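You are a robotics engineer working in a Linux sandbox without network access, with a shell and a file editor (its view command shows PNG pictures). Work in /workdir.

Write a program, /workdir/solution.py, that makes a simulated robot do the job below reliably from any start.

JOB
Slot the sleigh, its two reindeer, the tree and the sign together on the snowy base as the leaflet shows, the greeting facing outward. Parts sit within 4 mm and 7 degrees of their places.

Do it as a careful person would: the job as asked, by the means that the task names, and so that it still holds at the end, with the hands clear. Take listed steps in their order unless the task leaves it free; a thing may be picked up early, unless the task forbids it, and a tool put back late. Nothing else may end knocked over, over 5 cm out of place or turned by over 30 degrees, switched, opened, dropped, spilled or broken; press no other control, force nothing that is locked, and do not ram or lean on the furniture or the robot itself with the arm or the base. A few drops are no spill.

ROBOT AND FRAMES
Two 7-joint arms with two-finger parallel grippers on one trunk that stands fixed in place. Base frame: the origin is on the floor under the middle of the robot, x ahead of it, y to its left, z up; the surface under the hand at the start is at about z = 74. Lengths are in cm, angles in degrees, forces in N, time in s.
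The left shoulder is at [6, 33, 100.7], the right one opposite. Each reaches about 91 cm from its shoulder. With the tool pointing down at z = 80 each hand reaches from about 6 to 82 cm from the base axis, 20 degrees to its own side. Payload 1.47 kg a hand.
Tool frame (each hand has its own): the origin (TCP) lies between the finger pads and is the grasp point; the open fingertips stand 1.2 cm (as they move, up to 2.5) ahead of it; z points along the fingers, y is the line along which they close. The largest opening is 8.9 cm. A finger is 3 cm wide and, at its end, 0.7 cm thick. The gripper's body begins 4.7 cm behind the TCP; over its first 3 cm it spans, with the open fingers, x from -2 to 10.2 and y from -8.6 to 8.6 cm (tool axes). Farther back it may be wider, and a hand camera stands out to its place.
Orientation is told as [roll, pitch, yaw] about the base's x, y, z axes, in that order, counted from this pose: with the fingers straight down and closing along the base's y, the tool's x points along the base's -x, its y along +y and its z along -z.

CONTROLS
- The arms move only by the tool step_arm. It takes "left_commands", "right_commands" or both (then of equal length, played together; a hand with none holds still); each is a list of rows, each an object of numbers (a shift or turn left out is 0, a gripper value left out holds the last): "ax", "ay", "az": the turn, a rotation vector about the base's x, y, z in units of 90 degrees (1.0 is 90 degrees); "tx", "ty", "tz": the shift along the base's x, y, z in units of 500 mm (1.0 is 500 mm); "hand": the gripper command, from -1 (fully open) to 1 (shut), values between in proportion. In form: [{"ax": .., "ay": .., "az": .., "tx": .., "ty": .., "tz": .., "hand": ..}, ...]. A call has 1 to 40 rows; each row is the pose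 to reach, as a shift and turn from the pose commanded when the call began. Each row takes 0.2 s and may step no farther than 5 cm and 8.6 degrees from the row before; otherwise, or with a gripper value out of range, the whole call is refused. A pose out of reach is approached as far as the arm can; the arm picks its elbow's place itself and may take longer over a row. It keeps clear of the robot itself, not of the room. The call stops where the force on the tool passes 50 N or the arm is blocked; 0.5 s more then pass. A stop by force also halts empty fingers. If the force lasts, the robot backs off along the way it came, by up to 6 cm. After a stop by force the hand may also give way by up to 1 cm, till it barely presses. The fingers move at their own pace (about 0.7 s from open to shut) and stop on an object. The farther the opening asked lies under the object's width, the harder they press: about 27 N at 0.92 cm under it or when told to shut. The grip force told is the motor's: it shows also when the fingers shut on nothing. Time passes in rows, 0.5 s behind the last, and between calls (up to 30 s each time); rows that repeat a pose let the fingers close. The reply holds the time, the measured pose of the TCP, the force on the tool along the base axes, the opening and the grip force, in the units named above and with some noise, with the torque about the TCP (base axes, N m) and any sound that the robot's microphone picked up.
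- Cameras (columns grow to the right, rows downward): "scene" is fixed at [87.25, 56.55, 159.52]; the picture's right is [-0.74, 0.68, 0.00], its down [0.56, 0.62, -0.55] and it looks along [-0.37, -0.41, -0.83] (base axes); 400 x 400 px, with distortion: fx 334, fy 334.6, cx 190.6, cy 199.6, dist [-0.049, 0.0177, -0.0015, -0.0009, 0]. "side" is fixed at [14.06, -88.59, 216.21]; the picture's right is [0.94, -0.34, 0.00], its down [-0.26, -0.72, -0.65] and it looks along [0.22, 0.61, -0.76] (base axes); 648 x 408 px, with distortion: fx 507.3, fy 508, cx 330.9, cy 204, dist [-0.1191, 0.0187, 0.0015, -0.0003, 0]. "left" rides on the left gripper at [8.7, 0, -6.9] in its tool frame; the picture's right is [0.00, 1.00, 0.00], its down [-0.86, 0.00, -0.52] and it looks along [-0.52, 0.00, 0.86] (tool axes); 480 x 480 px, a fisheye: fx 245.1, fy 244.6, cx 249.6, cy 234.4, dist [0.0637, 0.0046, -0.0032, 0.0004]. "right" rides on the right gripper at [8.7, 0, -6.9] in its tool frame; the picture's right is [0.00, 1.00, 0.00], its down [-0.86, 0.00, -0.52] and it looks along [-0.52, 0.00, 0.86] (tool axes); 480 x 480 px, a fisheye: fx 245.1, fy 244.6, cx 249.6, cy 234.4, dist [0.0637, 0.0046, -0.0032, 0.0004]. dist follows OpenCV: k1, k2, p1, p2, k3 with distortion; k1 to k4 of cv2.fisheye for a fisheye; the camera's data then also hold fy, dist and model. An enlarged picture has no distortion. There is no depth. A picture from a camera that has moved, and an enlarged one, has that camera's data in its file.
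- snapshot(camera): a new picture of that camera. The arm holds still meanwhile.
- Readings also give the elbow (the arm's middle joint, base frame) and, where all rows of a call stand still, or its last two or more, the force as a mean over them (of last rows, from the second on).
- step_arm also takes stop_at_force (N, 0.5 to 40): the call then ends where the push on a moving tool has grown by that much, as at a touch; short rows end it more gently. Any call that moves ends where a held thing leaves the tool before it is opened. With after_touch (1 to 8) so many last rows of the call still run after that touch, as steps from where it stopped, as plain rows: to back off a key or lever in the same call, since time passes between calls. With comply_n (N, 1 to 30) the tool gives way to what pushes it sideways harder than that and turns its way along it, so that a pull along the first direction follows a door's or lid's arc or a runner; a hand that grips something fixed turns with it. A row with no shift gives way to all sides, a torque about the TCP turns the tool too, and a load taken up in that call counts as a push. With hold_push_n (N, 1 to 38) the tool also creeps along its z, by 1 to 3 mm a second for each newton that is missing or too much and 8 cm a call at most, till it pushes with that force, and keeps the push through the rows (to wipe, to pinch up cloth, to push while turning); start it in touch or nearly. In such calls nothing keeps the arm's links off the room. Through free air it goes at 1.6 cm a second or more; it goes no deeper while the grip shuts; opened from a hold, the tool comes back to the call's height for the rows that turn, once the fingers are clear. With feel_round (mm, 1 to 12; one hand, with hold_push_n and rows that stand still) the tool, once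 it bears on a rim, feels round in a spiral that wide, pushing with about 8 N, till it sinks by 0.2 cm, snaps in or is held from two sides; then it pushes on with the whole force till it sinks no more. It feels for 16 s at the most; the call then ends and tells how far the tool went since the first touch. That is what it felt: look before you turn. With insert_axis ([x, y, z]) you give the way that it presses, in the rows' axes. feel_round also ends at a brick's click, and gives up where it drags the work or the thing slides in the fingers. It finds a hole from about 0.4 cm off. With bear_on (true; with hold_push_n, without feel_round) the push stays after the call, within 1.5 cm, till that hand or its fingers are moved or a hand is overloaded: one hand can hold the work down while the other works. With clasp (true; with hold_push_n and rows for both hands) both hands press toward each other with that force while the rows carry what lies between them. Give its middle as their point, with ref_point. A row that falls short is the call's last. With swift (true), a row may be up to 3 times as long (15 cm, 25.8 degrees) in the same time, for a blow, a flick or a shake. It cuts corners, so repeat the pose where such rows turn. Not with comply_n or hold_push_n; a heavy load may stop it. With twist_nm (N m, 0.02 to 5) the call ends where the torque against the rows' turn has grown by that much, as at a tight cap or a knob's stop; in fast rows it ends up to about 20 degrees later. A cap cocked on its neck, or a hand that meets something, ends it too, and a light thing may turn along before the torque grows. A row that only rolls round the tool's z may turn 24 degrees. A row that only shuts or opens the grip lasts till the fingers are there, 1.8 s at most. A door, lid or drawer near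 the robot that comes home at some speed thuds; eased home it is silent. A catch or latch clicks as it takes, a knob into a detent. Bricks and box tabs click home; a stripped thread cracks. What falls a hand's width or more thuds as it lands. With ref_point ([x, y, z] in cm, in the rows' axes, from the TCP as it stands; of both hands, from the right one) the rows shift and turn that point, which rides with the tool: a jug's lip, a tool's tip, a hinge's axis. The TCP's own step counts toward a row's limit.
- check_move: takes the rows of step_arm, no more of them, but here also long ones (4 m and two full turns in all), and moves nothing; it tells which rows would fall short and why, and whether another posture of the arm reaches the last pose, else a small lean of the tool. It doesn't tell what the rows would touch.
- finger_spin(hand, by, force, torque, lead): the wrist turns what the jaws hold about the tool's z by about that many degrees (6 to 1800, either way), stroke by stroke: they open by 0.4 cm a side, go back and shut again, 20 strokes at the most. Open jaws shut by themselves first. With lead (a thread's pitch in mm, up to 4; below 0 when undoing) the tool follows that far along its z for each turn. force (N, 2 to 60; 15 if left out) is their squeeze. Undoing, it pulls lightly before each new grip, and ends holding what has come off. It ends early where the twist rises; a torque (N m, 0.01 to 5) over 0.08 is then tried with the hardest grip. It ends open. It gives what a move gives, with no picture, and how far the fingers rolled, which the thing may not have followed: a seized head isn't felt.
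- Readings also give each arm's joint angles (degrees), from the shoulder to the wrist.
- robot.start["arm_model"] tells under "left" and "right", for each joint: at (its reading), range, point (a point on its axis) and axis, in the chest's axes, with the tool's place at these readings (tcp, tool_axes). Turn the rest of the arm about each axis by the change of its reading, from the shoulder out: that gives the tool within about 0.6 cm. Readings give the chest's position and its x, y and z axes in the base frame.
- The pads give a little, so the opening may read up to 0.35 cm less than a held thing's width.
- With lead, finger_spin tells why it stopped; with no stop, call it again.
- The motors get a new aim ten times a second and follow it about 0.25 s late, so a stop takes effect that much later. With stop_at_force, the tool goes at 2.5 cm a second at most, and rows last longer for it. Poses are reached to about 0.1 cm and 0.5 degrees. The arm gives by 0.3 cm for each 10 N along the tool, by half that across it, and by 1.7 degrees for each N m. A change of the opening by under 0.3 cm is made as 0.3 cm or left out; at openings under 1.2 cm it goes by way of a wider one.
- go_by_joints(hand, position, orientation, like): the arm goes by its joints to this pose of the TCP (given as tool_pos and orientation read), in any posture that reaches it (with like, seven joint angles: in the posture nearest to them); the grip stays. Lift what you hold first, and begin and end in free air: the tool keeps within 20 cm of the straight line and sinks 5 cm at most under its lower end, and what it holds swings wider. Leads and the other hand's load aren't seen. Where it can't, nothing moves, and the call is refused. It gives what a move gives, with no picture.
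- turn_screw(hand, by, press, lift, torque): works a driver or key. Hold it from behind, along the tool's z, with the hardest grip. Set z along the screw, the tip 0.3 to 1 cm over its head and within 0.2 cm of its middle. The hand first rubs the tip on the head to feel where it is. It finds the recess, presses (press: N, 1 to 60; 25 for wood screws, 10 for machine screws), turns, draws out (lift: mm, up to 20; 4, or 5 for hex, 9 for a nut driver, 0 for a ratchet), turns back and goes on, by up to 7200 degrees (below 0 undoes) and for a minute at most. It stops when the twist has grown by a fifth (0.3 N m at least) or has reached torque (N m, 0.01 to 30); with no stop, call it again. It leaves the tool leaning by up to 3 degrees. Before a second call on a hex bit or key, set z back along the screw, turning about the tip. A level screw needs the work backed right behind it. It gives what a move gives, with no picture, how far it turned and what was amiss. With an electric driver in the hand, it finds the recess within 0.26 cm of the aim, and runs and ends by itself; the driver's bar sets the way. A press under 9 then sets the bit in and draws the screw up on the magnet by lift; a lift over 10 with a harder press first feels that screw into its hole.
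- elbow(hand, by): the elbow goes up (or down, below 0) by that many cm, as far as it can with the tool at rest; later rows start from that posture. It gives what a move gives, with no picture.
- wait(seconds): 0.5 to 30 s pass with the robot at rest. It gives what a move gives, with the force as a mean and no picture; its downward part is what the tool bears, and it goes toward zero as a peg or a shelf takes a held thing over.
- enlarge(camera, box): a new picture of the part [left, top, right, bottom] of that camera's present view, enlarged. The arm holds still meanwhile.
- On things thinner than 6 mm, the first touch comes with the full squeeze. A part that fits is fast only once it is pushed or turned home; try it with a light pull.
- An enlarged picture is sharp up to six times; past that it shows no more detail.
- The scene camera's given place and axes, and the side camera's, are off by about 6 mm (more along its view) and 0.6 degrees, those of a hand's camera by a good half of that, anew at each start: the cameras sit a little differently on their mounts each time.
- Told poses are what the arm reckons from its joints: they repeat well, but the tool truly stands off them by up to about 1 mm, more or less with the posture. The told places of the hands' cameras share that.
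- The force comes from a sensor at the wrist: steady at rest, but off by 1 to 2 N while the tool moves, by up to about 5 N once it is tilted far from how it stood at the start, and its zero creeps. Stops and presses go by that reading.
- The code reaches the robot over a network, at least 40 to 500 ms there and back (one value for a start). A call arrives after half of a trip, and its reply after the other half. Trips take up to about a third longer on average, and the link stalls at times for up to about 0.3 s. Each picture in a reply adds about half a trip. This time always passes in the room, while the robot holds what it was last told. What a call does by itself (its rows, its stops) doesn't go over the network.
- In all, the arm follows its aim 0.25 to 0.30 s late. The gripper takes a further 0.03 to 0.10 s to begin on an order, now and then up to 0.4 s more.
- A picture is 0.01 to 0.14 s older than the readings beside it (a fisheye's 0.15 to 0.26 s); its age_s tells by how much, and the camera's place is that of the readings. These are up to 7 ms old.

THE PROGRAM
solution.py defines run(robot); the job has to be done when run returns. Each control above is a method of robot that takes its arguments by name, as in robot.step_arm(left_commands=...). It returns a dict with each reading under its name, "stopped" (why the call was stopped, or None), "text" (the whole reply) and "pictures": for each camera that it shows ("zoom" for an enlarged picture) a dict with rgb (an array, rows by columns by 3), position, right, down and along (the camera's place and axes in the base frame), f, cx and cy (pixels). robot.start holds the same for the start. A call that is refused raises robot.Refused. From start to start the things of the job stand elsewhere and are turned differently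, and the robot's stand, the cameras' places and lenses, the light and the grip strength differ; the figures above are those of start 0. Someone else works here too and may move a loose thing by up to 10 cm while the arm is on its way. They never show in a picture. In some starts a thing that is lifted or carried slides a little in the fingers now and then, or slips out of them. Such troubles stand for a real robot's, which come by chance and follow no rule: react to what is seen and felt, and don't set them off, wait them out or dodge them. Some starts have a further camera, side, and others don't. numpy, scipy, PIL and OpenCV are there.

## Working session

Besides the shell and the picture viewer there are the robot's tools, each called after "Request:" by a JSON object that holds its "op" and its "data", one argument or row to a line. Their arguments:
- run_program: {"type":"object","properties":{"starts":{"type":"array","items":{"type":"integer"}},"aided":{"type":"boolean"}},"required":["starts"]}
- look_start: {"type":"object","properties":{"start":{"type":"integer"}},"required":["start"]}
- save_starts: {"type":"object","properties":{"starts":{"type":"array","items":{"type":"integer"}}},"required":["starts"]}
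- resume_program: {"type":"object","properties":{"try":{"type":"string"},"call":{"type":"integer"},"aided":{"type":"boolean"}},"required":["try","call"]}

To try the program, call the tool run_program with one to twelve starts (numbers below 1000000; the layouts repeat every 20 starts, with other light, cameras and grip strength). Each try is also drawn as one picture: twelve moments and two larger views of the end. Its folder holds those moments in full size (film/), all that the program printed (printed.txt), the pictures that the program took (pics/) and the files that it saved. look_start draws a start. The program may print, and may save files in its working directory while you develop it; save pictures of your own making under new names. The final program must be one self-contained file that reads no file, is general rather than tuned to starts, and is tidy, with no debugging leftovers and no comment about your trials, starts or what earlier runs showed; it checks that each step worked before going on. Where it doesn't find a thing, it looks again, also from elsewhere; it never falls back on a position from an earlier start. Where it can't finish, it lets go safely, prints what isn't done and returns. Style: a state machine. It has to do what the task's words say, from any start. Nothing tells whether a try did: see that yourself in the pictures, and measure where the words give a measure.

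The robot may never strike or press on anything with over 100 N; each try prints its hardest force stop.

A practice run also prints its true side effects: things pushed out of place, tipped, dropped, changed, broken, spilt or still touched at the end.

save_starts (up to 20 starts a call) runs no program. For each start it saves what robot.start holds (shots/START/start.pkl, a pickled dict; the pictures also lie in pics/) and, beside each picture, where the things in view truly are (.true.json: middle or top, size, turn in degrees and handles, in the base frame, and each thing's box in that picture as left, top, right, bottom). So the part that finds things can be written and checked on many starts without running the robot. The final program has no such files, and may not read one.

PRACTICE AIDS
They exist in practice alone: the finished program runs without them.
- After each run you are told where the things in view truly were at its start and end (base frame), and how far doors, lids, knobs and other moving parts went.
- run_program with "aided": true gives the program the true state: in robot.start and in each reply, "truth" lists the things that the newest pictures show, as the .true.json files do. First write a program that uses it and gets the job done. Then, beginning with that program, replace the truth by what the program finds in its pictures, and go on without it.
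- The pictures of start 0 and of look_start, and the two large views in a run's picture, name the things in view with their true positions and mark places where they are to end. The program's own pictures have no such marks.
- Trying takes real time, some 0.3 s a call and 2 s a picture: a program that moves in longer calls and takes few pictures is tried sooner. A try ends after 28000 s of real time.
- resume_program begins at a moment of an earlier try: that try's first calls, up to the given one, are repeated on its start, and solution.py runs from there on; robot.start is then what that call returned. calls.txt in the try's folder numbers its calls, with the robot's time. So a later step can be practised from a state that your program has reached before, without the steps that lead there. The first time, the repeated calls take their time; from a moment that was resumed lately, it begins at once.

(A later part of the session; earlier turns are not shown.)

```bash
cd /workdir; cat src/d_plan.py
```

```text
# ------------------------------------------------------------------ grasps

# grasp is the tool's pose in the part's frame; goal is None where the other hand has to take the part over.
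Plan = collections.namedtuple('Plan', 'arm width grasp goal')
MOST_TILT = 50


def opening_for(width):
    return round(float(width) + 1, 1)


def as_table(found):
    """Grasps given as (merit, width, pose of the fingertips), as three arrays with the tool either way round."""
    rows = [(merit, width, tip @ flat(0, 0, -tip_lead(width), yaw)) for merit, width, tip in found for yaw in (0, 180)]
    return tuple(np.array(column) for column in zip(*rows))


def pinches(solid, xs, ys, angles):
    """Grasps by the faces of a plate, with the fingertips at these places in its plane and turned by these angles."""
    pad = np.array(list(itertools.product(np.linspace(-1.4, 1.4, 15), [0], -np.linspace(.1, 3.7, 19))))
    for x, y, angle in itertools.product(xs, ys, angles):
        tip = flat(x, y, 0, angle) @ UPRIGHT
        touching = apply(tip, pad)[:, :2]
        touching = touching[solid.covers(touching)]
        if len(touching) >= 20:
            middle = touching.mean(0)
            radius = np.linalg.norm(touching - middle, axis=1).mean()
            yield radius * min(len(touching) / 80, 1) ** .5 - .1 * abs(middle[0]) - .05 * abs(x), PLY, tip


def edge_grasps(solid):
    """Grasps across a plate by its edges, from either face, where the pads find edges that face each other."""
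    outline = np.vstack([solid.loops[0], solid.rim[:len(solid.rim) // 2, :2]])
    points = np.vstack([np.c_[outline, np.full(len(outline), z)] for z in (-PLY / 2, 0, PLY / 2)])
    middle = outline.mean(0)
    for angle, face, pitch in itertools.product(range(0, 180, 15), (0, 180), (0, -20, 20, -40, 40)):
        across, lean = flat(*middle, 0, angle), pose(turn=(0, face + pitch, 0))
        along, y, _ = apply(inv(across), points).T
        x, _, z = apply(inv(across @ lean), points).T
        for place, depth in itertools.product(np.arange(along.min(), along.max(), .5), (.2, .5, .8)):
            ahead = (depth - PAD_WIDTH / 2 * abs(lean[2, 0])) / abs(lean[2, 2])
            aside, beyond = abs(x - place * lean[0, 0]), z - place * lean[0, 2] - ahead
            between, close = (aside < 1.5) & (beyond < -.03), (aside < 1.9) & (beyond < .1)
            if not between.any():
                continue
            low, high = y[between].min(), y[between].max()
            one, two = along[between & (y < low + .03)], along[between & (y > high - .03)]
            overlap = min(one.max(), two.max()) - max(one.min(), two.min())
            slope = max(y[close].max() - high, low - y[close].min()) / .4
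            if 1 < high - low < 7.85 and overlap > -.2 * (high - low) and slope < .45:
                merit = (.6 * min(depth, .5) + .15 * min(overlap, 2) + min(overlap / (high - low), 0) - slope
                         - .04 * abs(place) - .015 * abs(pitch))
                yield merit, high - low, across @ flat(place, (low + high) / 2) @ lean @ flat(0, 0, ahead)


@functools.lru_cache(maxsize=None)
def fitting_grasps(kind):
    """The grasps from above in which a part can be slotted in, as merits, widths and poses."""
    if kind == 'seat':
        return as_table([(1 + depth - .02 * abs(tilt), 5.6, pose((0, 0, -depth + .027 * abs(tilt)), (tilt, 0, 0))
                          @ flat(0, 0, 0, 90) @ DOWN) for depth in (.5, .2) for tilt in (0, -15, 15)])
    solid = Solid(OUTLINES[kind], 0, PLY, 'brown', 'burnt')
    heights = np.arange(max(1, solid.hi[1] - {'wall': 7.2, 'leg': 2.9}.get(kind, 3.8)), solid.hi[1], .1)
    return as_table([(merit - .015 * abs(angle), width, UPRIGHT @ tip) for angle in (0, -15, 15, -28, 28)
                     for merit, width, tip in pinches(solid, np.arange(-2.4, 2.5, .3), heights, [angle])])


@functools.lru_cache(maxsize=None)
def fetching_grasps(kind):
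    """All the grasps in which a part that lies anyhow can be picked up, as merits, widths and poses."""
    solid = Solid(OUTLINES[kind], -PLY / 2, PLY / 2, 'brown', 'burnt')
    xs, ys = (np.arange(solid.lo[k], solid.hi[k], .7) for k in (0, 1))
    frame = np.eye(4) if kind == 'seat' else UPRIGHT
    found = itertools.chain(edge_grasps(solid), pinches(solid, xs, ys, range(0, 360, 20)))
    return as_table([(merit, width, frame @ tip) for merit, width, tip in found])


# ------------------------------------------------------------------ planning


def clearance(T, width, points):
    """The least distance from the gripper, at pose T, to these points; the pads may come nearest."""
    middles, halves = hand_extents(round(float(width), 1))
    points = apply(inv(T), points)
    points = points[(abs(points - [3, 0, -10]) < [9, 9.5, 13.5]).all(1)]
    if not len(points):
        return 10.
    gaps = (abs(points[:, None] - middles) - halves).max(2).min(0)
    gaps[2:] -= .1
    return gaps.min()


def headroom(rig, T, width):
    """The least height of the gripper over the table, the base and the racks."""
    points = apply(T, hand_points(round(float(width), 1)))
    points = points[points[:, 2] < TABLE_Z + 3]
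    return (points[:, 2] - rig.ground(points, .15)).min() if len(points) else 1.


def way_out(T):
    """The most upward direction in which the pads slide off what lies between them."""
    return unit(UP - T[2, 1] * T[:3, 1])


def has_room(rig, T, width, points, margin=.19):
    """Whether the open hand comes down to T past these points and can close to this width there."""
    opening, lowest = opening_for(width), margin - .07 if width == PLY else -.08
    return (all(clearance(shifted(T, way_out(T) * back), opening, points) >= margin for back in (0, .8, 2, 4, 7))
            and min(headroom(rig, T, opening), headroom(rig, T, width)) >= lowest)


def near(points, spot, radius):
    return points[np.linalg.norm(points[:, :2] - spot[:2], axis=1) < radius]


def can_place(rig, part, width, grasp, goal, margin=.19):
    T = rig.base.pose @ goal @ grasp
    return has_room(rig, T, width, near(rig.obstacles(part), T[:3, 3], 16), margin)


def placing_strain(rig, arm, part, grasps, goal):
    hovers = raised(rig.base.pose @ goal @ grasps, part.travel + 1)
    return arm.strain(hovers) + np.minimum(2 * np.maximum(1.2 - arm.slack(hovers), 0), 2)


def picking_strain(arm, part, grasps):
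    """A cost for picking the part up in each of these grasps, infinite where the arm cannot."""
    picks = part.pose @ grasps
    able = (tilt_of(picks) < MOST_TILT) & ((arm.slack(picks) > .5) | part.shelved)
    return np.where(able, arm.strain(raised(picks, 1)) + np.maximum(tilt_of(picks) - 30, 0) / 50, np.inf)


def best_first(worths, least):
    """The (key, index, worth) of all entries over the least worth in this dict of arrays, from the best down."""
    entries = [(key, k, worth[k]) for key, worth in worths.items() for k in np.flatnonzero(worth > least)]
    return sorted(entries, key=lambda entry: -entry[2])


def plan_direct(rig, part):
    """The best plan in which one hand picks the part up and slots it in, or None."""
    merits, widths, grasps = fitting_grasps(part.name)
    points, worths = near(rig.obstacles(), part.centre, 24), {}
    for arm in [rig.arms[part.rack.side]] if part.shelved else rig.arms.values():
        for which, goal in enumerate(part.goals):
            rolling = abs(arm.roll_at(part.pose @ grasps) - arm.roll_at(rig.base.pose @ goal @ grasps)) / 2000
            worths[arm, which] = (merits - rolling - picking_strain(arm, part, grasps)
                                  - placing_strain(rig, arm, part, grasps, goal))
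    for (arm, which), k, _ in best_first(worths, -30):
        goal = part.goals[which]
        if has_room(rig, part.pose @ grasps[k], widths[k], points) and can_place(rig, part, widths[k], grasps[k], goal):
            return Plan(arm, widths[k], grasps[k], goal)
    return None


def hands_clear(one, one_width, two, two_width, margin=.4):
    """Whether two hands, at these poses, keep apart while they open and close on these widths."""
    return all(clearance(T, opening_for(width), apply(other, hand_points(round(float(gap), 1)))) > margin
               for T, width, other, other_width in ((one, one_width, two, two_width), (two, two_width, one, one_width))
               for gap in (other_width, opening_for(other_width)))


def meeting_place(rig, giver, part, held, grasp):
    """The cost and the pose of the part at which two hands, in these grasps, best meet in the air."""
    down = unit(held[:3, 2] + grasp[:3, 2] + .001 * grasp[:3, 0])
    left = unit(grasp[:3, 2] - held[:3, 2]) * giver.sign
    level = np.eye(4)
    level[:3, :3] = [np.cross(down, left), left, -down]
    level[:3, :3] = Rotation.from_matrix(level[:3, :3]).as_matrix()
    level = level @ pose(-part.middle)
    points = np.vstack([part.rim, apply(held, hand_points(FULL_OPENING)), apply(grasp, hand_points(FULL_OPENING))])
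    between = (rig.base.pose[1, 3] + rig.racks[giver.side].pose[1, 3]) / 2
    top, options, costs = max(rig.obstacles(part)[:, 2].max(), TABLE_Z + 8), [], []
    for roll, pitch, yaw in itertools.product((0, -20, 20), (0, -25, 25), (0, -25, 25, -50, 50)):
        T = flat(0, 0, 0, yaw) @ pose(turn=(roll, pitch, 0)) @ level
        height = top + 3 - apply(T, points)[:, 2].min()
        for x, y in itertools.product((42, 50), (0, 8, 16, 24)):
            options.append(flat(x, between - giver.sign * y, height) @ T)
            costs.append((abs(roll) + abs(pitch) + abs(yaw) + y) / 150)
    options, costs = np.array(options), np.array(costs)
    for arm, T in ((giver, options @ held), (giver.other, options @ grasp)):
        costs += arm.strain(T) + np.maximum(6 - arm.slack(T), 0) / 2 + np.maximum(tilt_of(T) - 65, 0) / 25
    return costs.min(), options[costs.argmin()]


def plan_meeting(rig, giver, part, held, width):
    """How the other hand takes over a part in this grasp: the worth, its plan and the part's pose; or None."""
    taker, best, tried = giver.other, None, 0
    merits, widths, grasps = (column[::1 + 2 * (len(column) // 1200)] for column in fitting_grasps(part.name))
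    worths = {which: merits - placing_strain(rig, taker, part, grasps, goal) for which, goal in enumerate(part.goals)}
    for which, k, worth in best_first(worths, -8):
        if tried == 12 or (best is not None and worth < best[0] + .2):
            break
        plan = Plan(taker, widths[k], grasps[k], part.goals[which])
        if (hands_clear(held, width, plan.grasp, plan.width) and can_place(rig, part, *plan[1:])
                and clearance(plan.grasp, opening_for(plan.width), part.surface) > .19):
            cost, T = meeting_place(rig, giver, part, held, plan.grasp)
            tried += 1
            if cost < 4 and (best is None or worth - cost > best[0]):
                best = (worth - cost, plan, T)
    return best


def plan_relay(rig, part):
    """The best plan in which one hand picks the part up anyhow and passes it to the other, or None."""
    merits, widths, grasps = fetching_grasps(part.name)
    points, tried, found = near(rig.obstacles(), part.centre, 24), [], []
    worths = {arm: merits - picking_strain(arm, part, grasps) for arm in rig.arms.values()}
    for arm, k, worth in best_first(worths, -3):
        if any(arm is before and abs(grasps[k] - grasp)[:3].max() < .45 for before, grasp in tried):
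            continue
        if has_room(rig, part.pose @ grasps[k], widths[k], points):
            tried.append((arm, grasps[k]))
            meeting = plan_meeting(rig, arm, part, grasps[k], widths[k])
            if meeting is not None:
                found.append((1.5 * worth + meeting[0], Plan(arm, widths[k], grasps[k], None)))
            if len(found) == 6 or len(tried) == 30:
                break
    return max(found, key=lambda option: option[0])[1] if found else None


def free_spot(rig, arm):
    """The point of the table, between the racks and within the arm's reach, with the most room round it."""
    ys = [rack.pose[1, 3] for rack in rig.racks.values()]
    spots = np.array(list(itertools.product(np.arange(rig.edge + 9, 62, 2), np.arange(min(ys), max(ys), 2), [TABLE_Z])))
    taken = np.vstack([apply(body.pose, body.rim[::4]) for body in rig.scene if body is not arm.held])
    gaps = np.array([np.linalg.norm(taken[:, :2] - spot[:2], axis=1).min() for spot in spots])
    slack = arm.slack(np.array([tool_at(spot + 4 * UP, 0) for spot in spots]))
    awkward = np.maximum(abs(slack - 22) - 16, 0) + np.maximum(rig.edge + 14 - spots[:, 0], 0) / 2
    return spots[np.argmax(np.minimum(gaps, 11) * (rig.ground(spots) == TABLE_Z) - awkward - abs(slack - 22) / 50)]


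# ------------------------------------------------------------------ sliding things into reach


def overreach(slab_pose, places):
    """By how much the farthest of these points of a slab, each given with its arm, is out of easy reach."""
    return max(2 - min(arm.slack(tool_at(apply(slab_pose, point), 0)) for arm, point in places), 0)


def between(start, end, count):
    """Flat poses from start to end, evenly spaced."""
    shift, turn = difference(end, start)
    return [pose(start[:3, 3] + a * shift, (0, 0, yaw_of(start) + a * turn[2])) for a in np.linspace(0, 1, count)]


def room(rig, slab, T):
    """The gaps from the base or a rack, at pose T, to the other two, to loose parts and to the table's near edge."""
    corners = oblong(0, 0, *slab.size[:2])
    rim = np.vstack([np.linspace(a, b, 40) for a, b in zip(corners, np.roll(corners, 1, 0))])
    rim = apply(T, np.c_[rim, np.zeros(len(rim))])
    pairs = [(other.pose, other.size, rim) for other in rig.slabs if other is not slab]
    pairs += [(T, slab.size, apply(part.pose, part.rim)) for part in rig.group(None)[1:] if part.local is not None]
    gaps = [(abs(apply(inv(P), points)[:, :2]) - np.array(size[:2]) / 2).max(1).min() for P, size, points in pairs]
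    return np.r_[gaps, rim[:, 0].min() - rig.edge]


def way_is_free(rig, slab, target):
    least = np.minimum(room(rig, slab, slab.pose) - .1, 2)
    return all((room(rig, slab, T) >= least).all() for T in between(slab.pose, target, 9)[::-1])


def base_target(rig, places):
    """The nearest pose to which the base can slide so that these places are within easy reach."""
    start, options = rig.base.pose, []
    for x, y, yaw in itertools.product(np.arange(-18, 3, 1.5), np.arange(-12, 13, 1.5), range(-28, 29, 7)):
        T = flat(x, y) @ start @ flat(0, 0, 0, yaw)
        options.append((8 * overreach(flat(.8, 0) @ T, places) + np.hypot(x, y) + .35 * abs(yaw), T))
    return next(T for _, T in sorted(options, key=lambda option: option[0]) if way_is_free(rig, rig.base, T))


def handle_width(slab):
    return PLY if slab.name == 'base' else 2 * RAIL_SPAN


def handles(rig, slab):
    """Grasps to slide a rack by its rails or the base by a part, as (that body, tool in the slab's frame)."""
    if slab is not rig.base:
        return [(slab, flat(x, y, tip_lead(2 * RAIL_SPAN) + .15, yaw) @ DOWN)
                for x, y, yaw in itertools.product(np.arange(-6, 6.1, .5), RACK_ROWS[slab.side], (0, 180))]
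    firm = [part for part in rig.group(slab)[1:] if part.name != 'seat' and part.misfit(slab)[1] < 1]
    return [(part, part.local @ grasp) for part in firm
            for merit, _, grasp in zip(*fitting_grasps(part.name)) if merit > .5 and tilt_of(grasp) < 1]


def plan_slide(rig, slab, target):
    """The arm, the body and the grasp, low and near the middle, by which to slide the base or a rack to the target."""
    found, worths, opening = handles(rig, slab), {}, opening_for(handle_width(slab))
    grasps = np.array([grasp for _, grasp in found]).reshape(-1, 4, 4)
    levers = np.linalg.norm(grasps[:, :3, 3] @ slab.pose[:3, :3].T * [.3, 1, 1.5], axis=1)
    for arm in rig.arms.values():
        ends = np.array([slab.pose @ grasps, target @ grasps])
        costs = levers + (5 * arm.strain(ends) + 4 * np.maximum(2 - arm.slack(ends), 0) - arm.slack(ends) / 20).sum(0)
        worths[arm] = np.where((np.ptp(arm.roll_at(ends), axis=0) < 150) & (arm.slack(ends[0]) > 0), -costs, -np.inf)
    points = near(rig.obstacles(), slab.pose[:3, 3], 35)
    for arm, k, _ in best_first(worths, -np.inf):
        T = slab.pose @ grasps[k]
        if (all(clearance(raised(T, up), opening, points) >= .25 for up in (0, .8, 2, 4, 7))
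                and headroom(rig, T, opening) > .1):
            return (arm, *found[k])
    raise Trouble('no room to take hold of the ' + slab.name)
```

```bash
cd /workdir; sed -n 1,330p src/f_job.py
```

```text
# ------------------------------------------------------------------ the job

PATIENCE, RECOVERIES, FAILURES = 20, 5, 3
HOME_GAP = 0.08


def descent(T, height, aside=(0, 0), fade=1., gentle=()):
    """Rows down to T from this height; they are short near the gentle heights, where a touch may come.

    They keep to one side of T by the given shift, which fades out below the given height.
    """
    poses = []
    while True:
        poses.append(flat(*np.multiply(aside, np.clip(height / fade, 0, 1)), height) @ T)
        if height <= 0:
            return poses[:1] + poses + [T, T]
        height = max(height - (.15 if any(-.3 < height - h < .45 for h in gentle) else .4), 0)


def beside(arm, T, distance):
    """The pose shifted along its closing line, toward the shoulder."""
    return shifted(T, T[:3, 1] * distance * np.sign(T[:3, 1] @ (arm.shoulder - T[:3, 3])))


def backed_off(T, distance):
    return T @ flat(0, 0, -distance)


def lower_onto(arm, T, top):
    """Goes over T and comes down on it, gently from where the fingertips pass this height."""
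    height, way = max(top + arm.hang([T]) + 1 - T[2, 3], 1), way_out(T)
    above = shifted(T, way * height / way[2])
    over = at_height(above, max(arm.pose[2, 3], above[2, 3]))
    arm.must(arm.follow(arm.line(arm.pose, over) + arm.line(over, above, pace=2.5)))
    arm.must(arm.follow(descent(T, height, (above - T)[:2, 3], height), stop_at_force=5))


def withdraw(arm, opening):
    """Opens the fingers, draws them off, and steps aside for a look."""
    arm.held = None
    arm.grip(opening)
    start = arm.aim
    way = way_out(start)
    up = shifted(start, way * max(arm.clear_height(start) - start[2, 3], 2) / way[2])
    arm.must(arm.follow(arm.line(start, up, pace=2) + arm.line(up, at_height(beside(arm, up, 7), up[2, 3]))))


def closes_on(arm, width):
    """Shuts the fingers. Returns whether they stopped on something of this width."""
    arm.grip(0)
    return abs(arm.width - width + .05) < .13 if width == PLY else abs(arm.width - width + .15) < .5


def take_hold(rig, arm, slab, grasp):
    """Closes the fingers on the base's part or the rack's rails. Returns False if the slab is no longer there."""
    T = slab.pose @ grasp
    arm.other.park()
    arm.travel(at_height(beside(arm, T, 4.5), arm.clear_height(T)), opening_for(handle_width(slab)))
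    if not sight(rig, arm, slab, apply(slab.pose, grasp[:3, 3] * [1, 1, 0])):
        find_again(rig, arm, slab)
        return False
    top = near(rig.obstacles(), T[:3, 3], 3)[:, 2].max(initial=slab.pose[2, 3] + RAIL_HEIGHT)
    lower_onto(arm, slab.pose @ grasp, top)
    if not closes_on(arm, handle_width(slab)):
        raise Trouble('the fingers found no hold on the ' + slab.name)
    return True


def drag(arm, slab, target):
    """Slides the base or a rack, which the hand holds, over the table to the target."""
    start, grasp = slab.pose, inv(slab.pose) @ arm.aim
    shift, turn = difference(target, start)
    path = between(start, target, int(np.linalg.norm(shift) / .45 + abs(turn[2]) / 1.5) + 2)
    try:
        arm.follow([T @ grasp for T in path + path[-1:]], stop_at_force=20)
    finally:
        moved = arm.pose @ inv(grasp)
        slab.local = flat(*moved[:2, 3], start[2, 3], yaw_of(moved))
        slab.drawn += start[0, 3] - moved[0, 3]


def shift_rack(rig, rack, distance):
    """Slides a rack away from the robot by this distance, and finds where it then stands."""
    arm, _, grasp = plan_slide(rig, rack, flat(distance, 0) @ rack.pose)
    if take_hold(rig, arm, rack, grasp):
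        drag(arm, rack, flat(distance, 0) @ rack.pose)
        withdraw(arm, opening_for(handle_width(rack)))
        if not sight(rig, arm, rack, apply(rack.pose, grasp[:3, 3] * [1, 1, 0])):
            find_again(rig, arm, rack)


class Job:
    """The state machine. Each state is a method that returns the next state, or None at the end."""

    def __init__(self, robot):
        self.rig = Rig(robot)
        self.todo, self.failed = list(self.rig.parts), []
        self.uncalibrated = list(self.rig.arms.values())
        self.visits = collections.Counter()
        self.part = self.plan = self.sighted = self.meeting = None
        self.lean, self.catches, self.inspections = (0, 0), 0, 0

    def run(self):
        state = self.stretch
        while state is not None:
            self.visits[state, self.part] += 1
            patient = self.tries(state) <= (RECOVERIES if state == self.recover else PATIENCE)
            try:
                state = state() if patient else self.give_up(state)
            except Dropped as trouble:
                print('Trouble:', trouble)
                state = self.choose
            except Trouble as trouble:
                print('Trouble:', trouble)
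                state = self.recover
        left = self.failed + self.todo
        print('Not done: ' + ', '.join(part.name for part in left) if left else 'All parts are in place.')

    @property
    def arm(self):
        return self.plan.arm

    @property
    def holder(self):
        return next((arm for arm in self.rig.arms.values() if arm.held is not None), None)

    @property
    def seated(self):
        """The tool's pose when the held part is home."""
        return self.rig.base.pose @ self.plan.goal @ inv(self.part.local)

    def tries(self, state):
        return self.visits[state, self.part]

    def places(self):
        """The points over the base that are still to be reached, each with its arm; the next one comes first."""
        arms = {part: self.rig.arms[part.rack.side] for part in [self.part] + self.todo}
        arms[self.part] = self.arm.other if self.plan.goal is None else self.arm
        return [(arm, apply(part.goal, part.top) + (part.travel + 1) * UP) for part, arm in arms.items()]

    def base_is_far(self):
        """Whether sliding the base helps: for all places once it has a first part to hold it by, later at need."""
        base, places, plan = self.rig.base, self.places(), self.plan
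        mounted = len(self.rig.parts) - len(self.todo + self.failed)
        if mounted == 0 or self.tries(self.draw_base) >= 3:
            return False
        if mounted > 1 and plan.goal is not None:
            if plan.arm.slack(raised(base.pose @ plan.goal @ plan.grasp, self.part.travel + 1)) > 1:
                return False
        urgent = places if mounted == 1 else places[:1]
        excess = overreach(base.pose, urgent)
        return excess > 1 and overreach(base_target(self.rig, places), urgent) + 1 < excess

    def rack_excess(self):
        """By how much the rack that bears the next part stands too far off."""
        part, rack = self.part, self.part.parent
        if rack not in self.rig.racks.values() or self.tries(self.draw_rack) > 3:
            return 0
        point = apply(part.local, part.top - 2 * UP) if part.shelved else apply(part.local, part.middle) + 2 * UP
        return overreach(rack.pose, [(self.rig.arms[rack.side], point)])

    def redo(self, parts):
        """Puts parts that have left their places back at the head of the list."""
        for part in parts:
            part.lose()
        self.todo = [part for part in parts if part not in self.todo] + self.todo

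    def post_watcher(self):
        seated = self.rig.base.pose @ self.plan.goal @ self.plan.grasp
        watch(self.arm.other, seated[:3, 3], seated[:3, 1])

    # -- getting ready

    def stretch(self):
        """Brings both arms into an easy posture."""
        for arm in self.rig.arms.values():
            arm.unwind()
        return self.choose

    def choose(self):
        """Decides what comes next; parts are taken in the leaflet's order."""
        if any(slab.local is None for slab in self.rig.slabs):
            return self.survey
        if self.uncalibrated:
            return self.calibrate
        ready = [part for part in self.todo if not set(part.mates) & set(self.todo + self.failed)]
        if not ready:
            self.part = None
            return self.inspect if self.inspections < 3 else self.restore
        self.part = part = ready[0]
        if not part.shelved and self.sighted is not part:
            return self.seek
        if self.rack_excess() > .5:
            return self.draw_rack
        self.plan = plan_direct(self.rig, part) or plan_relay(self.rig, part)
        if self.plan is None:
            return self.postpone
        return self.draw_base if self.base_is_far() else self.approach

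    def survey(self):
        """Finds the base and both racks, and the table's near edge."""
        rig, views = self.rig, []
        for lookout in LOOKOUTS:
            for arm in rig.arms.values():
                arm.travel(arm.on_own_side(*lookout))
            views += [arm.snapshot() for arm in rig.arms.values()]
            missing = [slab for slab in rig.slabs if slab.local is None and not search(rig, slab, views[-2:])]
            if not missing:
                rig.edge = table_edge(TableMap(views, TABLE_Z, xs=(10, 45))) or rig.edge
                return self.choose
        raise Trouble('the ' + missing[0].name + ' is not to be seen')

    def calibrate(self):
        """Finds how one hand's camera sits on its mount."""
        arm = self.uncalibrated[-1]
        if calibrate(self.rig, arm):
            self.uncalibrated.pop()
        else:
            find_again(self.rig, arm, self.rig.base)
        return self.choose

    def draw_base(self):
        """Slides the base to where the arms reach the places on it, by a part that is then checked like a new one."""
        rig, base = self.rig, self.rig.base
        target, self.sighted = base_target(rig, self.places()), None
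        arm, part, grasp = plan_slide(rig, base, target)
        if not take_hold(rig, arm, base, grasp):
            return self.choose
        self.part, self.plan = part, Plan(arm, PLY, inv(part.local) @ grasp, part.goal)
        self.todo.insert(0, part)
        self.lean, self.catches = (0, 0), 0
        arm.take(part, self.plan.grasp)
        drag(arm, base, target)
        self.post_watcher()
        return self.gauge if sight(rig, arm, base, apply(base.pose, part.goal[:3, 3])) else self.lift

    def draw_rack(self):
        """Slides a rack nearer until the arm reaches the next part."""
        self.sighted = None
        shift_rack(self.rig, self.part.parent, -self.rack_excess() - .5)
        return self.choose

    # -- slotting one part in

    def approach(self):
        """Goes over the part and finds just where it stands in its rack."""
        rig, arm, part = self.rig, self.arm, self.part
        pick = part.pose @ self.plan.grasp
        arm.travel(at_height(beside(arm, pick, 4.5), arm.clear_height(pick)), opening_for(self.plan.width))
        if not part.shelved:
            return self.grip
        if self.plan.goal is not None:
            self.post_watcher()
        view = sight(rig, arm, part.rack, part.centre)
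        if view is None:
            find_again(rig, arm, part.rack)
            return self.choose
        if fit([view], [part], rig.scene, slider(part, (0, 1)), (.5, .1), (1.5, 0)).share() > .55:
            return self.grip
        part.lose()
        return self.choose

    def grip(self):
        """Takes the part and lifts it off."""
        rig, arm, part, self.sighted = self.rig, self.arm, self.part, None
        pick, shelved, part.shelved = part.pose @ self.plan.grasp, part.shelved, False
        around = apply(part.pose, part.rim) if shelved else near(rig.obstacles(), pick[:3, 3], 12)
        lower_onto(arm, pick, around[:, 2].max())
        if not closes_on(arm, self.plan.width):
            raise Trouble('the fingers did not close on the ' + part.name)
        shift, angle = part.misfit(rig.base)
        arm.take(part, self.plan.grasp)
        if self.plan.goal is not None and abs(shift[:2]).max() < .8 and shift[2] < part.depth and angle < 15:
            self.plan = self.plan._replace(goal=min(part.goals, key=lambda goal: abs(rig.base.pose @ goal - part.pose).sum()))
            self.post_watcher()
            return self.insert
        arm.must(arm.move(shifted(arm.aim, 1.5 * way_out(pick)), pace=.5))
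        return self.carry

    def carry(self):
        """Brings the part over its place; finds just where that is, and how the part sits between the pads."""
        rig, arm, part = self.rig, self.arm, self.part
        if self.plan.goal is None:
            return self.meet
        T = self.seated
        arm.travel(at_height(T, max(arm.clear_height(T), T[2, 3] + part.travel + 2)))
        self.post_watcher()
        if not sight(rig, arm, rig.base, apply(rig.base.pose, self.plan.goal[:3, 3])):
            find_again(rig, arm, rig.base)
            return self.carry
        view = side_view(rig, arm.other, part.centre - 4 * UP, 190)
        if view is not None and fit_slip(rig, arm, view) is not None:
            if part.name == 'sign' and self.tries(self.carry) < 4 and faces_wrong_way(rig, view, part):
                part.local = part.local @ flat(0, 0, 0, 180)
                return self.carry
        if not can_place(rig, part, self.plan.width, inv(part.local), self.plan.goal, 0):
            self.plan = self.plan._replace(goal=None)
            return self.meet
        return self.aim

    def aim(self):
        """Lowers the part to just above its slots and looks once more, also at how its mates lean."""
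        rig, arm, part, goal = self.rig, self.arm, self.part, self.plan.goal
        hover = raised(self.seated, part.travel + 1)
        arm.must(arm.follow(arm.line(arm.pose, hover, pace=2) + [hover]))
        view = sight(rig, arm, rig.base, apply(rig.base.pose, goal[:3, 3]))
        if view is None:
            return self.carry
        side, leans = side_view(rig, arm.other, part.centre), []
        if side is not None:
            fit_slip(rig, arm, side)
        axes, priors = ((0, 1, 5), (.15, .15, 2)) if part.name == 'seat' else ((1, 3, 5), (.1, .3, .3))
        fit([view], [part], rig.scene, slider(part, axes, part.middle), priors)
        for mate in part.mates:
            mate.local, joint = mate.goal, raised(goal, part.depth)[:3, 3]
            match = fit([view] + [side] * (side is not None), [mate], rig.scene, slider(mate, (0, 3), (0, 0, .45)),
                        (.1 if mate.mates else .02, 1.5), (0, 2.5))
            leans.append(apply(mate.local @ inv(mate.goal), joint) - joint)
            mate.local = mate.goal
            if match.count() > 60 and match.share() < .25:
                self.redo([mate])
                return self.put_down
        self.lean, self.catches = (rig.base.pose[:3, :3] @ np.mean(leans or [0 * UP], 0))[:2], 0
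        return self.insert

    def insert(self):
        """Slides the part down until it is home or catches."""
        T, part = raised(self.seated, HOME_GAP), self.part
        way = descent(T, self.arm.pose[2, 3] - T[2, 3], self.lean, part.depth, (part.travel + .1, part.depth + .1, .1))
        self.arm.follow(way, stop_at_force=6)
```

```bash
cd /workdir; sed -n 331,800p src/f_job.py; cat dev/footer.py dev/h_drop.py
```

```text
        return self.gauge

    def gauge(self):
        """Looks from the side whether the part is home, or has given way between the pads."""
        view = side_view(self.rig, self.arm.other, self.part.centre)
        slip = fit_slip(self.rig, self.arm, view) if view is not None else None
        shift, angle = self.part.misfit(self.rig.base)
        if abs(shift[:2]).max() > .7:
            return self.lift
        if shift[2] < .25 and angle < 3:
            return self.release
        return self.insert if slip is not None and slip > .25 else self.feel

    def feel(self):
        """Feels round for the slot where the part has caught; where that does not help, it aims anew."""
        arm, base, start = self.arm, self.rig.base, self.arm.pose
        self.catches += 1
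        if self.catches > 3:
            return self.lift
        arm.step([{}] * 2, hold_push_n=9, feel_round=3 if self.catches < 3 else 5, insert_axis=[0, 0, -1])
        shift = (arm.pose - start)[:3, 3]
        if shift[2] < -.2:
            base.local = flat(*shift[:2]) @ base.local
        return self.insert

    def lift(self):
        """Draws a part that will not go home out again, to aim anew or, after that, to take it afresh."""
        arm = self.arm
        height = self.seated[2, 3] + self.part.travel + 2
        arm.must(arm.move(at_height(arm.aim, max(height, arm.aim[2, 3])), pace=.6))
        return self.carry if self.tries(self.lift) % 3 else self.put_down

    def release(self):
        """Lets go and draws the hand clear."""
        self.part.goal = self.plan.goal
        self.part.attach(self.rig.base, self.part.goal)
        withdraw(self.arm, opening_for(self.plan.width))
        return self.check

    def check(self):
        """Looks from above and from the side whether the part sits in its place."""
        rig, part = self.rig, self.part
        views = [sight(rig, self.arm, rig.base, part.centre), side_view(rig, self.arm.other, part.centre)]
        views = [view for view in views if view is not None]
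        if sits_right(rig, part, views):
            self.todo.remove(part)
        else:
            part.lose()
        self.redo(knocked_off(rig, views))
        return self.choose

    # -- passing a part from hand to hand

    def meet(self):
        """Brings the held part to where the other hand can take it by a grasp that fits."""
        rig, giver, part = self.rig, self.arm, self.part
        giver.other.park()
        giver.travel(at_height(giver.pose, giver.clear_height(giver.pose)))
        fit_load(rig, giver, [giver.look(part.centre, 380)])
        meeting = plan_meeting(rig, giver, part, inv(part.local), self.plan.width)
        if meeting is None:
            return self.put_down
        _, self.meeting, T = meeting
        giver.travel(T @ inv(part.local))
        lookout = beside(giver.other, backed_off(T @ self.meeting.grasp, 13), 12 if self.plan.width == PLY else 0)
        giver.other.travel(lookout, opening_for(self.meeting.width) + .8)
        return self.hand_over

    def hand_over(self):
        """The other hand looks, closes in and takes the part; then the first lets go."""
        rig, giver, part, plan = self.rig, self.arm, self.part, self.meeting
        taker = plan.arm
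        views = [giver.look(part.centre, 380), taker.look(part.centre, 260)]
        if not fit_load(rig, giver, views):
            return self.back_away
        ways = [backed_off(part.pose @ plan.grasp, distance) for distance in (12, 7)]
        taker.must(taker.follow(taker.line(taker.pose, ways[0], pace=2) + taker.line(*ways, pace=2) + ways[1:]))
        if not (fit_load(rig, giver, views + [taker.look(part.centre, 260)])
                and hands_clear(inv(part.local), self.plan.width, plan.grasp, plan.width, .1)):
            return self.back_away
        T = part.pose @ plan.grasp
        way = [backed_off(T, distance) for distance in np.r_[7, np.linspace(7, 0, 15), 0]]
        if taker.follow(way, stop_at_force=4) or not closes_on(taker, plan.width):
            return self.back_away
        opening, self.plan = opening_for(self.plan.width), plan
        taker.take(part, plan.grasp)
        giver.grip(opening)
        giver.must(giver.move(backed_off(giver.aim, 12), pace=1.5))
        giver.park()
        return self.carry

    def back_away(self):
        """Takes the other hand off a part that it could not take."""
        taker = self.arm.other
        taker.grip(opening_for(self.meeting.width) + .8)
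        taker.must(taker.move(backed_off(self.part.pose @ self.meeting.grasp, 15), pace=1.5))
        return self.meet if self.tries(self.back_away) % 2 else self.put_down

    # -- when something has gone wrong

    def recover(self):
        """Frees the hands and brings them into an easy posture; a held part stays held."""
        for arm in sorted(self.rig.arms.values(), key=lambda arm: arm.held is not None):
            if arm.held is None and arm.pose[2, 3] < arm.clear_height(arm.pose) - 1:
                withdraw(arm, min(arm.rounded_width + 1, FULL_OPENING))
            arm.unwind()
        return self.choose if self.holder is None else self.carry

    def seek(self):
        """Looks for a part that is not where it ought to be: where it last was, then farther and farther off."""
        rig, part = self.rig, self.part
        part.lose()
        last = apply(part.last_pose, part.middle)
        spots = [last] + [last + [x, y, 0] for x, y in ((-13, 0), (0, 13), (0, -13), (9, 0))]
        for spot in spots + [slab.pose[:3, 3] for slab in (part.rack, rig.base)]:
            views = look_round(rig, spot)
            self.redo(knocked_off(rig, views))
            if locate(rig, part, views):
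                shift, angle = part.misfit(rig.base)
                if np.linalg.norm(shift) < .3 and angle < 5:
                    part.attach(rig.base, part.goal)
                    self.todo.remove(part)
                self.sighted = part
                return self.choose
        return self.give_up(self.seek)

    def postpone(self):
        """Leaves a part that no hand can get at until the others have made room."""
        if self.tries(self.postpone) > 2:
            return self.give_up(self.postpone)
        self.todo.remove(self.part)
        self.todo.append(self.part)
        self.sighted = None
        return self.choose

    def put_down(self):
        """Lays the held part on a free spot of the table."""
        rig, arm = self.rig, self.holder
        part, spot = arm.held, free_spot(rig, arm)
        arm.other.park()
        T = tool_at(spot, yaw_and_tilt(arm.pose)[0])
        T = raised(T, arm.hang([T]) - .5)
        arm.travel(raised(T, 4))
        arm.follow(descent(T, 4), stop_at_force=3)
        part.lose()
        withdraw(arm, opening_for(min(arm.width, 7.8)))
        return self.choose

    def give_up(self, state):
        """Leaves the present part undone and goes on with the others, or ends."""
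        if self.part in self.todo:
            self.todo.remove(self.part)
            self.failed.append(self.part)
            self.visits.clear()
            if len(self.failed) < FAILURES:
                return self.choose if self.holder is None else self.put_down
        return None if state in (self.finish, self.recover) else self.finish

    # -- ending

    def inspect(self):
        """Looks the whole scene over from both sides; parts that are off go back on the list."""
        rig, views = self.rig, []
        for arm in rig.arms.values():
            for end in (-9, 9):
                focus = apply(rig.base.pose, (end, 0, 3))
                hover_over(arm, focus, 90 * np.sign(end), 34, 25)
                if not views and not sight(rig, arm, rig.base, focus):
                    find_again(rig, arm, rig.base)
                    return self.inspect
                views.append(side_view(rig, arm, focus, 260))
            arm.park()
        views = [view for view in views if view is not None]
        off = [part for part in rig.parts if part not in self.todo + self.failed and not sits_right(rig, part, views, True)]
        self.redo(off)
        self.inspections += 1 if off else 3
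        return self.choose

    def restore(self):
        """Slides the racks back to where they stood."""
        for rack in self.rig.racks.values():
            if rack.drawn > 2:
                shift_rack(self.rig, rack, rack.drawn)
                return self.restore
        return self.finish

    def finish(self):
        """Lets go of whatever is held and parks the arms."""
        if self.holder is not None:
            self.put_down()
        for arm in self.rig.arms.values():
            arm.park()
        return None


def run(robot):
    Job(robot).run()


# ---- development aids
import pickle, sys, time, traceback
np.set_printoptions(precision=2, suppress=True, linewidth=220)
_log = open('log.txt', 'w'); _S = dict(t=0, n=0, job=None, calls=0)
def log(*a): print('%6.1f' % _S['t'], *a, file=_log, flush=True)
def _par(b): return None if b.parent is None else getattr(b.parent, 'name', None) or b.parent.side
_view = Arm.view
def view(self, picture):
    v = _view(self, picture); _S['n'] += 1; v.n = _S['n']; v.rgb = picture['rgb']; g = self.rig
    p = {k: w for k, w in picture.items() if k != 'rgb'}; p['png'] = cv2.imencode('.png', picture['rgb'])[1]
    v.rec = dict(truth=_S.get('truth'), pic=p, side=self.side, t=_S['t'], state=_S.get('state'), part=_S.get('part'),
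                 arms={s: (a.pose, a.width, a.mount_error) for s, a in g.arms.items()}, edge=g.edge,
                 bodies=[(_par(b), b.local) for b in (g.base, *g.racks.values(), *g.parts)], goals=[p.goal for p in g.parts])
    pickle.dump(v.rec, open('v%03d.pkl' % v.n, 'wb'))
    return v
Arm.view = view
_fit = fit
def fit(views, targets, scene, place, priors, spans=None, reach=4):
    t = time.process_time(); m = _fit(views, targets, scene, place, priors, spans, reach)
    log('   fit', sys._getframe(1).f_code.co_name, [v.n for v in views], targets[0].name, 'x', m.x, 'sp', m.spread, 'share %.2f' % m.share(), m.count(), 'sup', m.support)
    return m
_call = Rig.call
def call(self, control, **kw):
    _S['calls'] += 1
    if _S['calls'] > _S.get('cap', 1000): raise SystemExit('call cap')
    try: r = _call(self, control, **kw)
    except Trouble as e: log('REFUSED', control, e); raise
    _S['t'] = r.get('t', _S['t'])
    if control not in ('snapshot', 'enlarge'):
        side = kw.get('hand') or ('left' if 'left_commands' in kw else 'right'); a = self.arms[side]; j = _S['job']; extra = ''
        if a.held is not None and j.plan.goal is not None and _S.get('state') in ('aim', 'insert', 'feel'):
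            e = inv(self.base.pose @ j.plan.goal) @ a.held.pose; extra = 'err %s %s' % ((10 * e[:3, 3]).round(1), turn_of(e).round(1))
        txt = [l.replace('the force on the tool changed by as much as was asked', 'FORCE')[:70] for l in r['text'].split('\n') if not l.startswith(('left', 'right', 'chest', 't:'))]
        log('  ', side, len(kw.get(side + '_commands', [])) or control, {k: v for k, v in kw.items() if k in ('stop_at_force', 'feel_round')} or '', a.pose[:3, 3], 'tilt %d' % tilt_of(a.pose), 'j', a.joints.round().astype(int), 'r%d' % a.roll_at(a.pose), 'w', a.width, 'F', np.array(r[side + '_wrist_force']), extra, txt or '')
    if 'truth' in r and control in ('snapshot', 'enlarge'):
        _S['truth'] = r['truth']['things'] if isinstance(r['truth'], dict) else r['truth']
    return r
Rig.call = call
def _true(p):
    c = [t for t in _S.get('truth') or [] if p.name.rstrip('s') in t['name']]
    if c and p.local is not None:
        t = min(c, key=lambda t: np.linalg.norm(t['centre'] - p.centre)); z = apply(p.pose, p.rim)[:, 2]
        log('   TRUE', p.name, ((t['centre'] - p.centre) @ p.pose[:3, :3]).round(1), t['centre'], t['yaw'], t['tilt'], t['foot_top_z'], 'model %.1f %.1f' % (z.min(), z.max()))
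def _dump(j):
    g = j.rig; ix = lambda p: None if p is None else g.parts.index(p)
    pl = lambda p: p and (p.arm.side, *p[1:])
    return dict(bodies=[(_par(b), b.local) for b in g.slabs + g.parts], drawn=[s.drawn for s in g.slabs], edge=g.edge,
                parts=[(p.goal, p.shelved, p.last_pose) for p in g.parts], mounts={s: (a.mount_error, a.held_width, a.aim) for s, a in g.arms.items()},
                todo=[ix(p) for p in j.todo], part=ix(j.part), sighted=ix(j.sighted), plan=pl(j.plan), meeting=pl(j.meeting), lean=j.lean, catches=j.catches)
_states = {}
def _wrap(name, f):
    def g(self, *a):
        _S['job'] = self; _S['state'] = name; _S['part'] = self.part and self.rig.parts.index(self.part); t0 = time.process_time()
        log(name.upper(), self.part and (self.part.name, _S['part']), '#%d' % _S['calls'])
        if name in ('choose', 'carry', 'meet', 'aim'):
            _states[_S['calls'], name] = _dump(self); pickle.dump(_states, open('states.pkl', 'wb'))
        try: return f(self, *a)
        except Trouble as e: log('TROUBLE', e); raise
        except Exception: log('CRASH', traceback.format_exc()); raise
        finally:
            if time.process_time() - t0 > 4: log('   cpu %.0f s' % (time.process_time() - t0))
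            if name in ('carry', 'aim', 'gauge', 'check', 'seek', 'meet', 'hand_over', 'approach') and self.part: _true(self.part)
            if name == 'choose' and self.part and self.plan and not self.part.shelved and self.sighted is self.part:
                T = self.part.pose @ self.plan.grasp
                log('   plan', self.plan.arm.side, 'w %.2f' % self.plan.width, 'direct' if self.plan.goal is not None else 'relay', 'at', self.plan.grasp[:3, 3], 'z', self.plan.grasp[:3, 2], 'y', self.plan.grasp[:3, 1], 'tilt %d' % tilt_of(T))
            if name == 'seek' and self.part.local is not None:
                p = self.part; log('   found', p.centre, 'slope %d' % np.degrees(np.arccos(min(1, abs(p.pose[2, :3] @ p.normal)))), 'up', p.pose[:3, 2], 'on', _par(p))
            if name in ('calibrate',): log('mounts', [np.r_[a.mount_error[:3, 3], turn_of(a.mount_error)] for a in self.rig.arms.values()])
            if name in ('survey', 'draw_base', 'draw_rack', 'calibrate', 'restore'): log('slabs', [b.local is not None and np.r_[b.pose[:3, 3], yaw_of(b.pose)] for b in self.rig.slabs], self.rig.edge)
    g.__name__ = name
    return g
_HELPERS = ('run', 'places', 'rack_excess', 'base_is_far', 'post_watcher', 'tries', 'redo')
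def _wrap_all():
    for _n, _f in list(vars(Job).items()):
        if callable(_f) and _n not in _HELPERS and not _n.startswith('_'): setattr(Job, _n, _wrap(_n, _f))
# practice harness: lets parts fall on the way, to exercise the recovery
_travel = Arm.travel; _H = dict(done=set())
_S['cap'] = 1500
def _htravel(self, T, opening=None):
    if 'rng' not in _H:
        st = self.rig.robot.start; _H['rng'] = np.random.default_rng(int(st['pictures']['left']['rgb'].astype(int).sum()) % 100000)
        _H['set'] = {k for k in range(19) if _H['rng'].random() < .4}; log('DROPSET', _H['set'])
    if self.held is not None and _S.get('state') == 'carry' and _S['part'] in _H['set'] - _H['done']:
        _H['done'].add(_S['part']); a = _H['rng'].uniform(-.15, 1.0)
        self.other.make_way(self.pose[:3, 3], T[:3, 3])
        up = at_height(self.pose, self.clear_height(T)); rows = self.line(self.pose, up, pace=3); over = self.line(up, at_height(T, up[2, 3]), self.joints[6])
        self.follow(rows[:max(1, int(len(rows) * (1 + a / .15)))] if a < 0 else rows + over[:int(a * len(over)) + 1])
        w = self.held_width; self.grip(w + 1); self.grip(0)
    return _travel(self, T, opening)
Arm.travel = _htravel
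```

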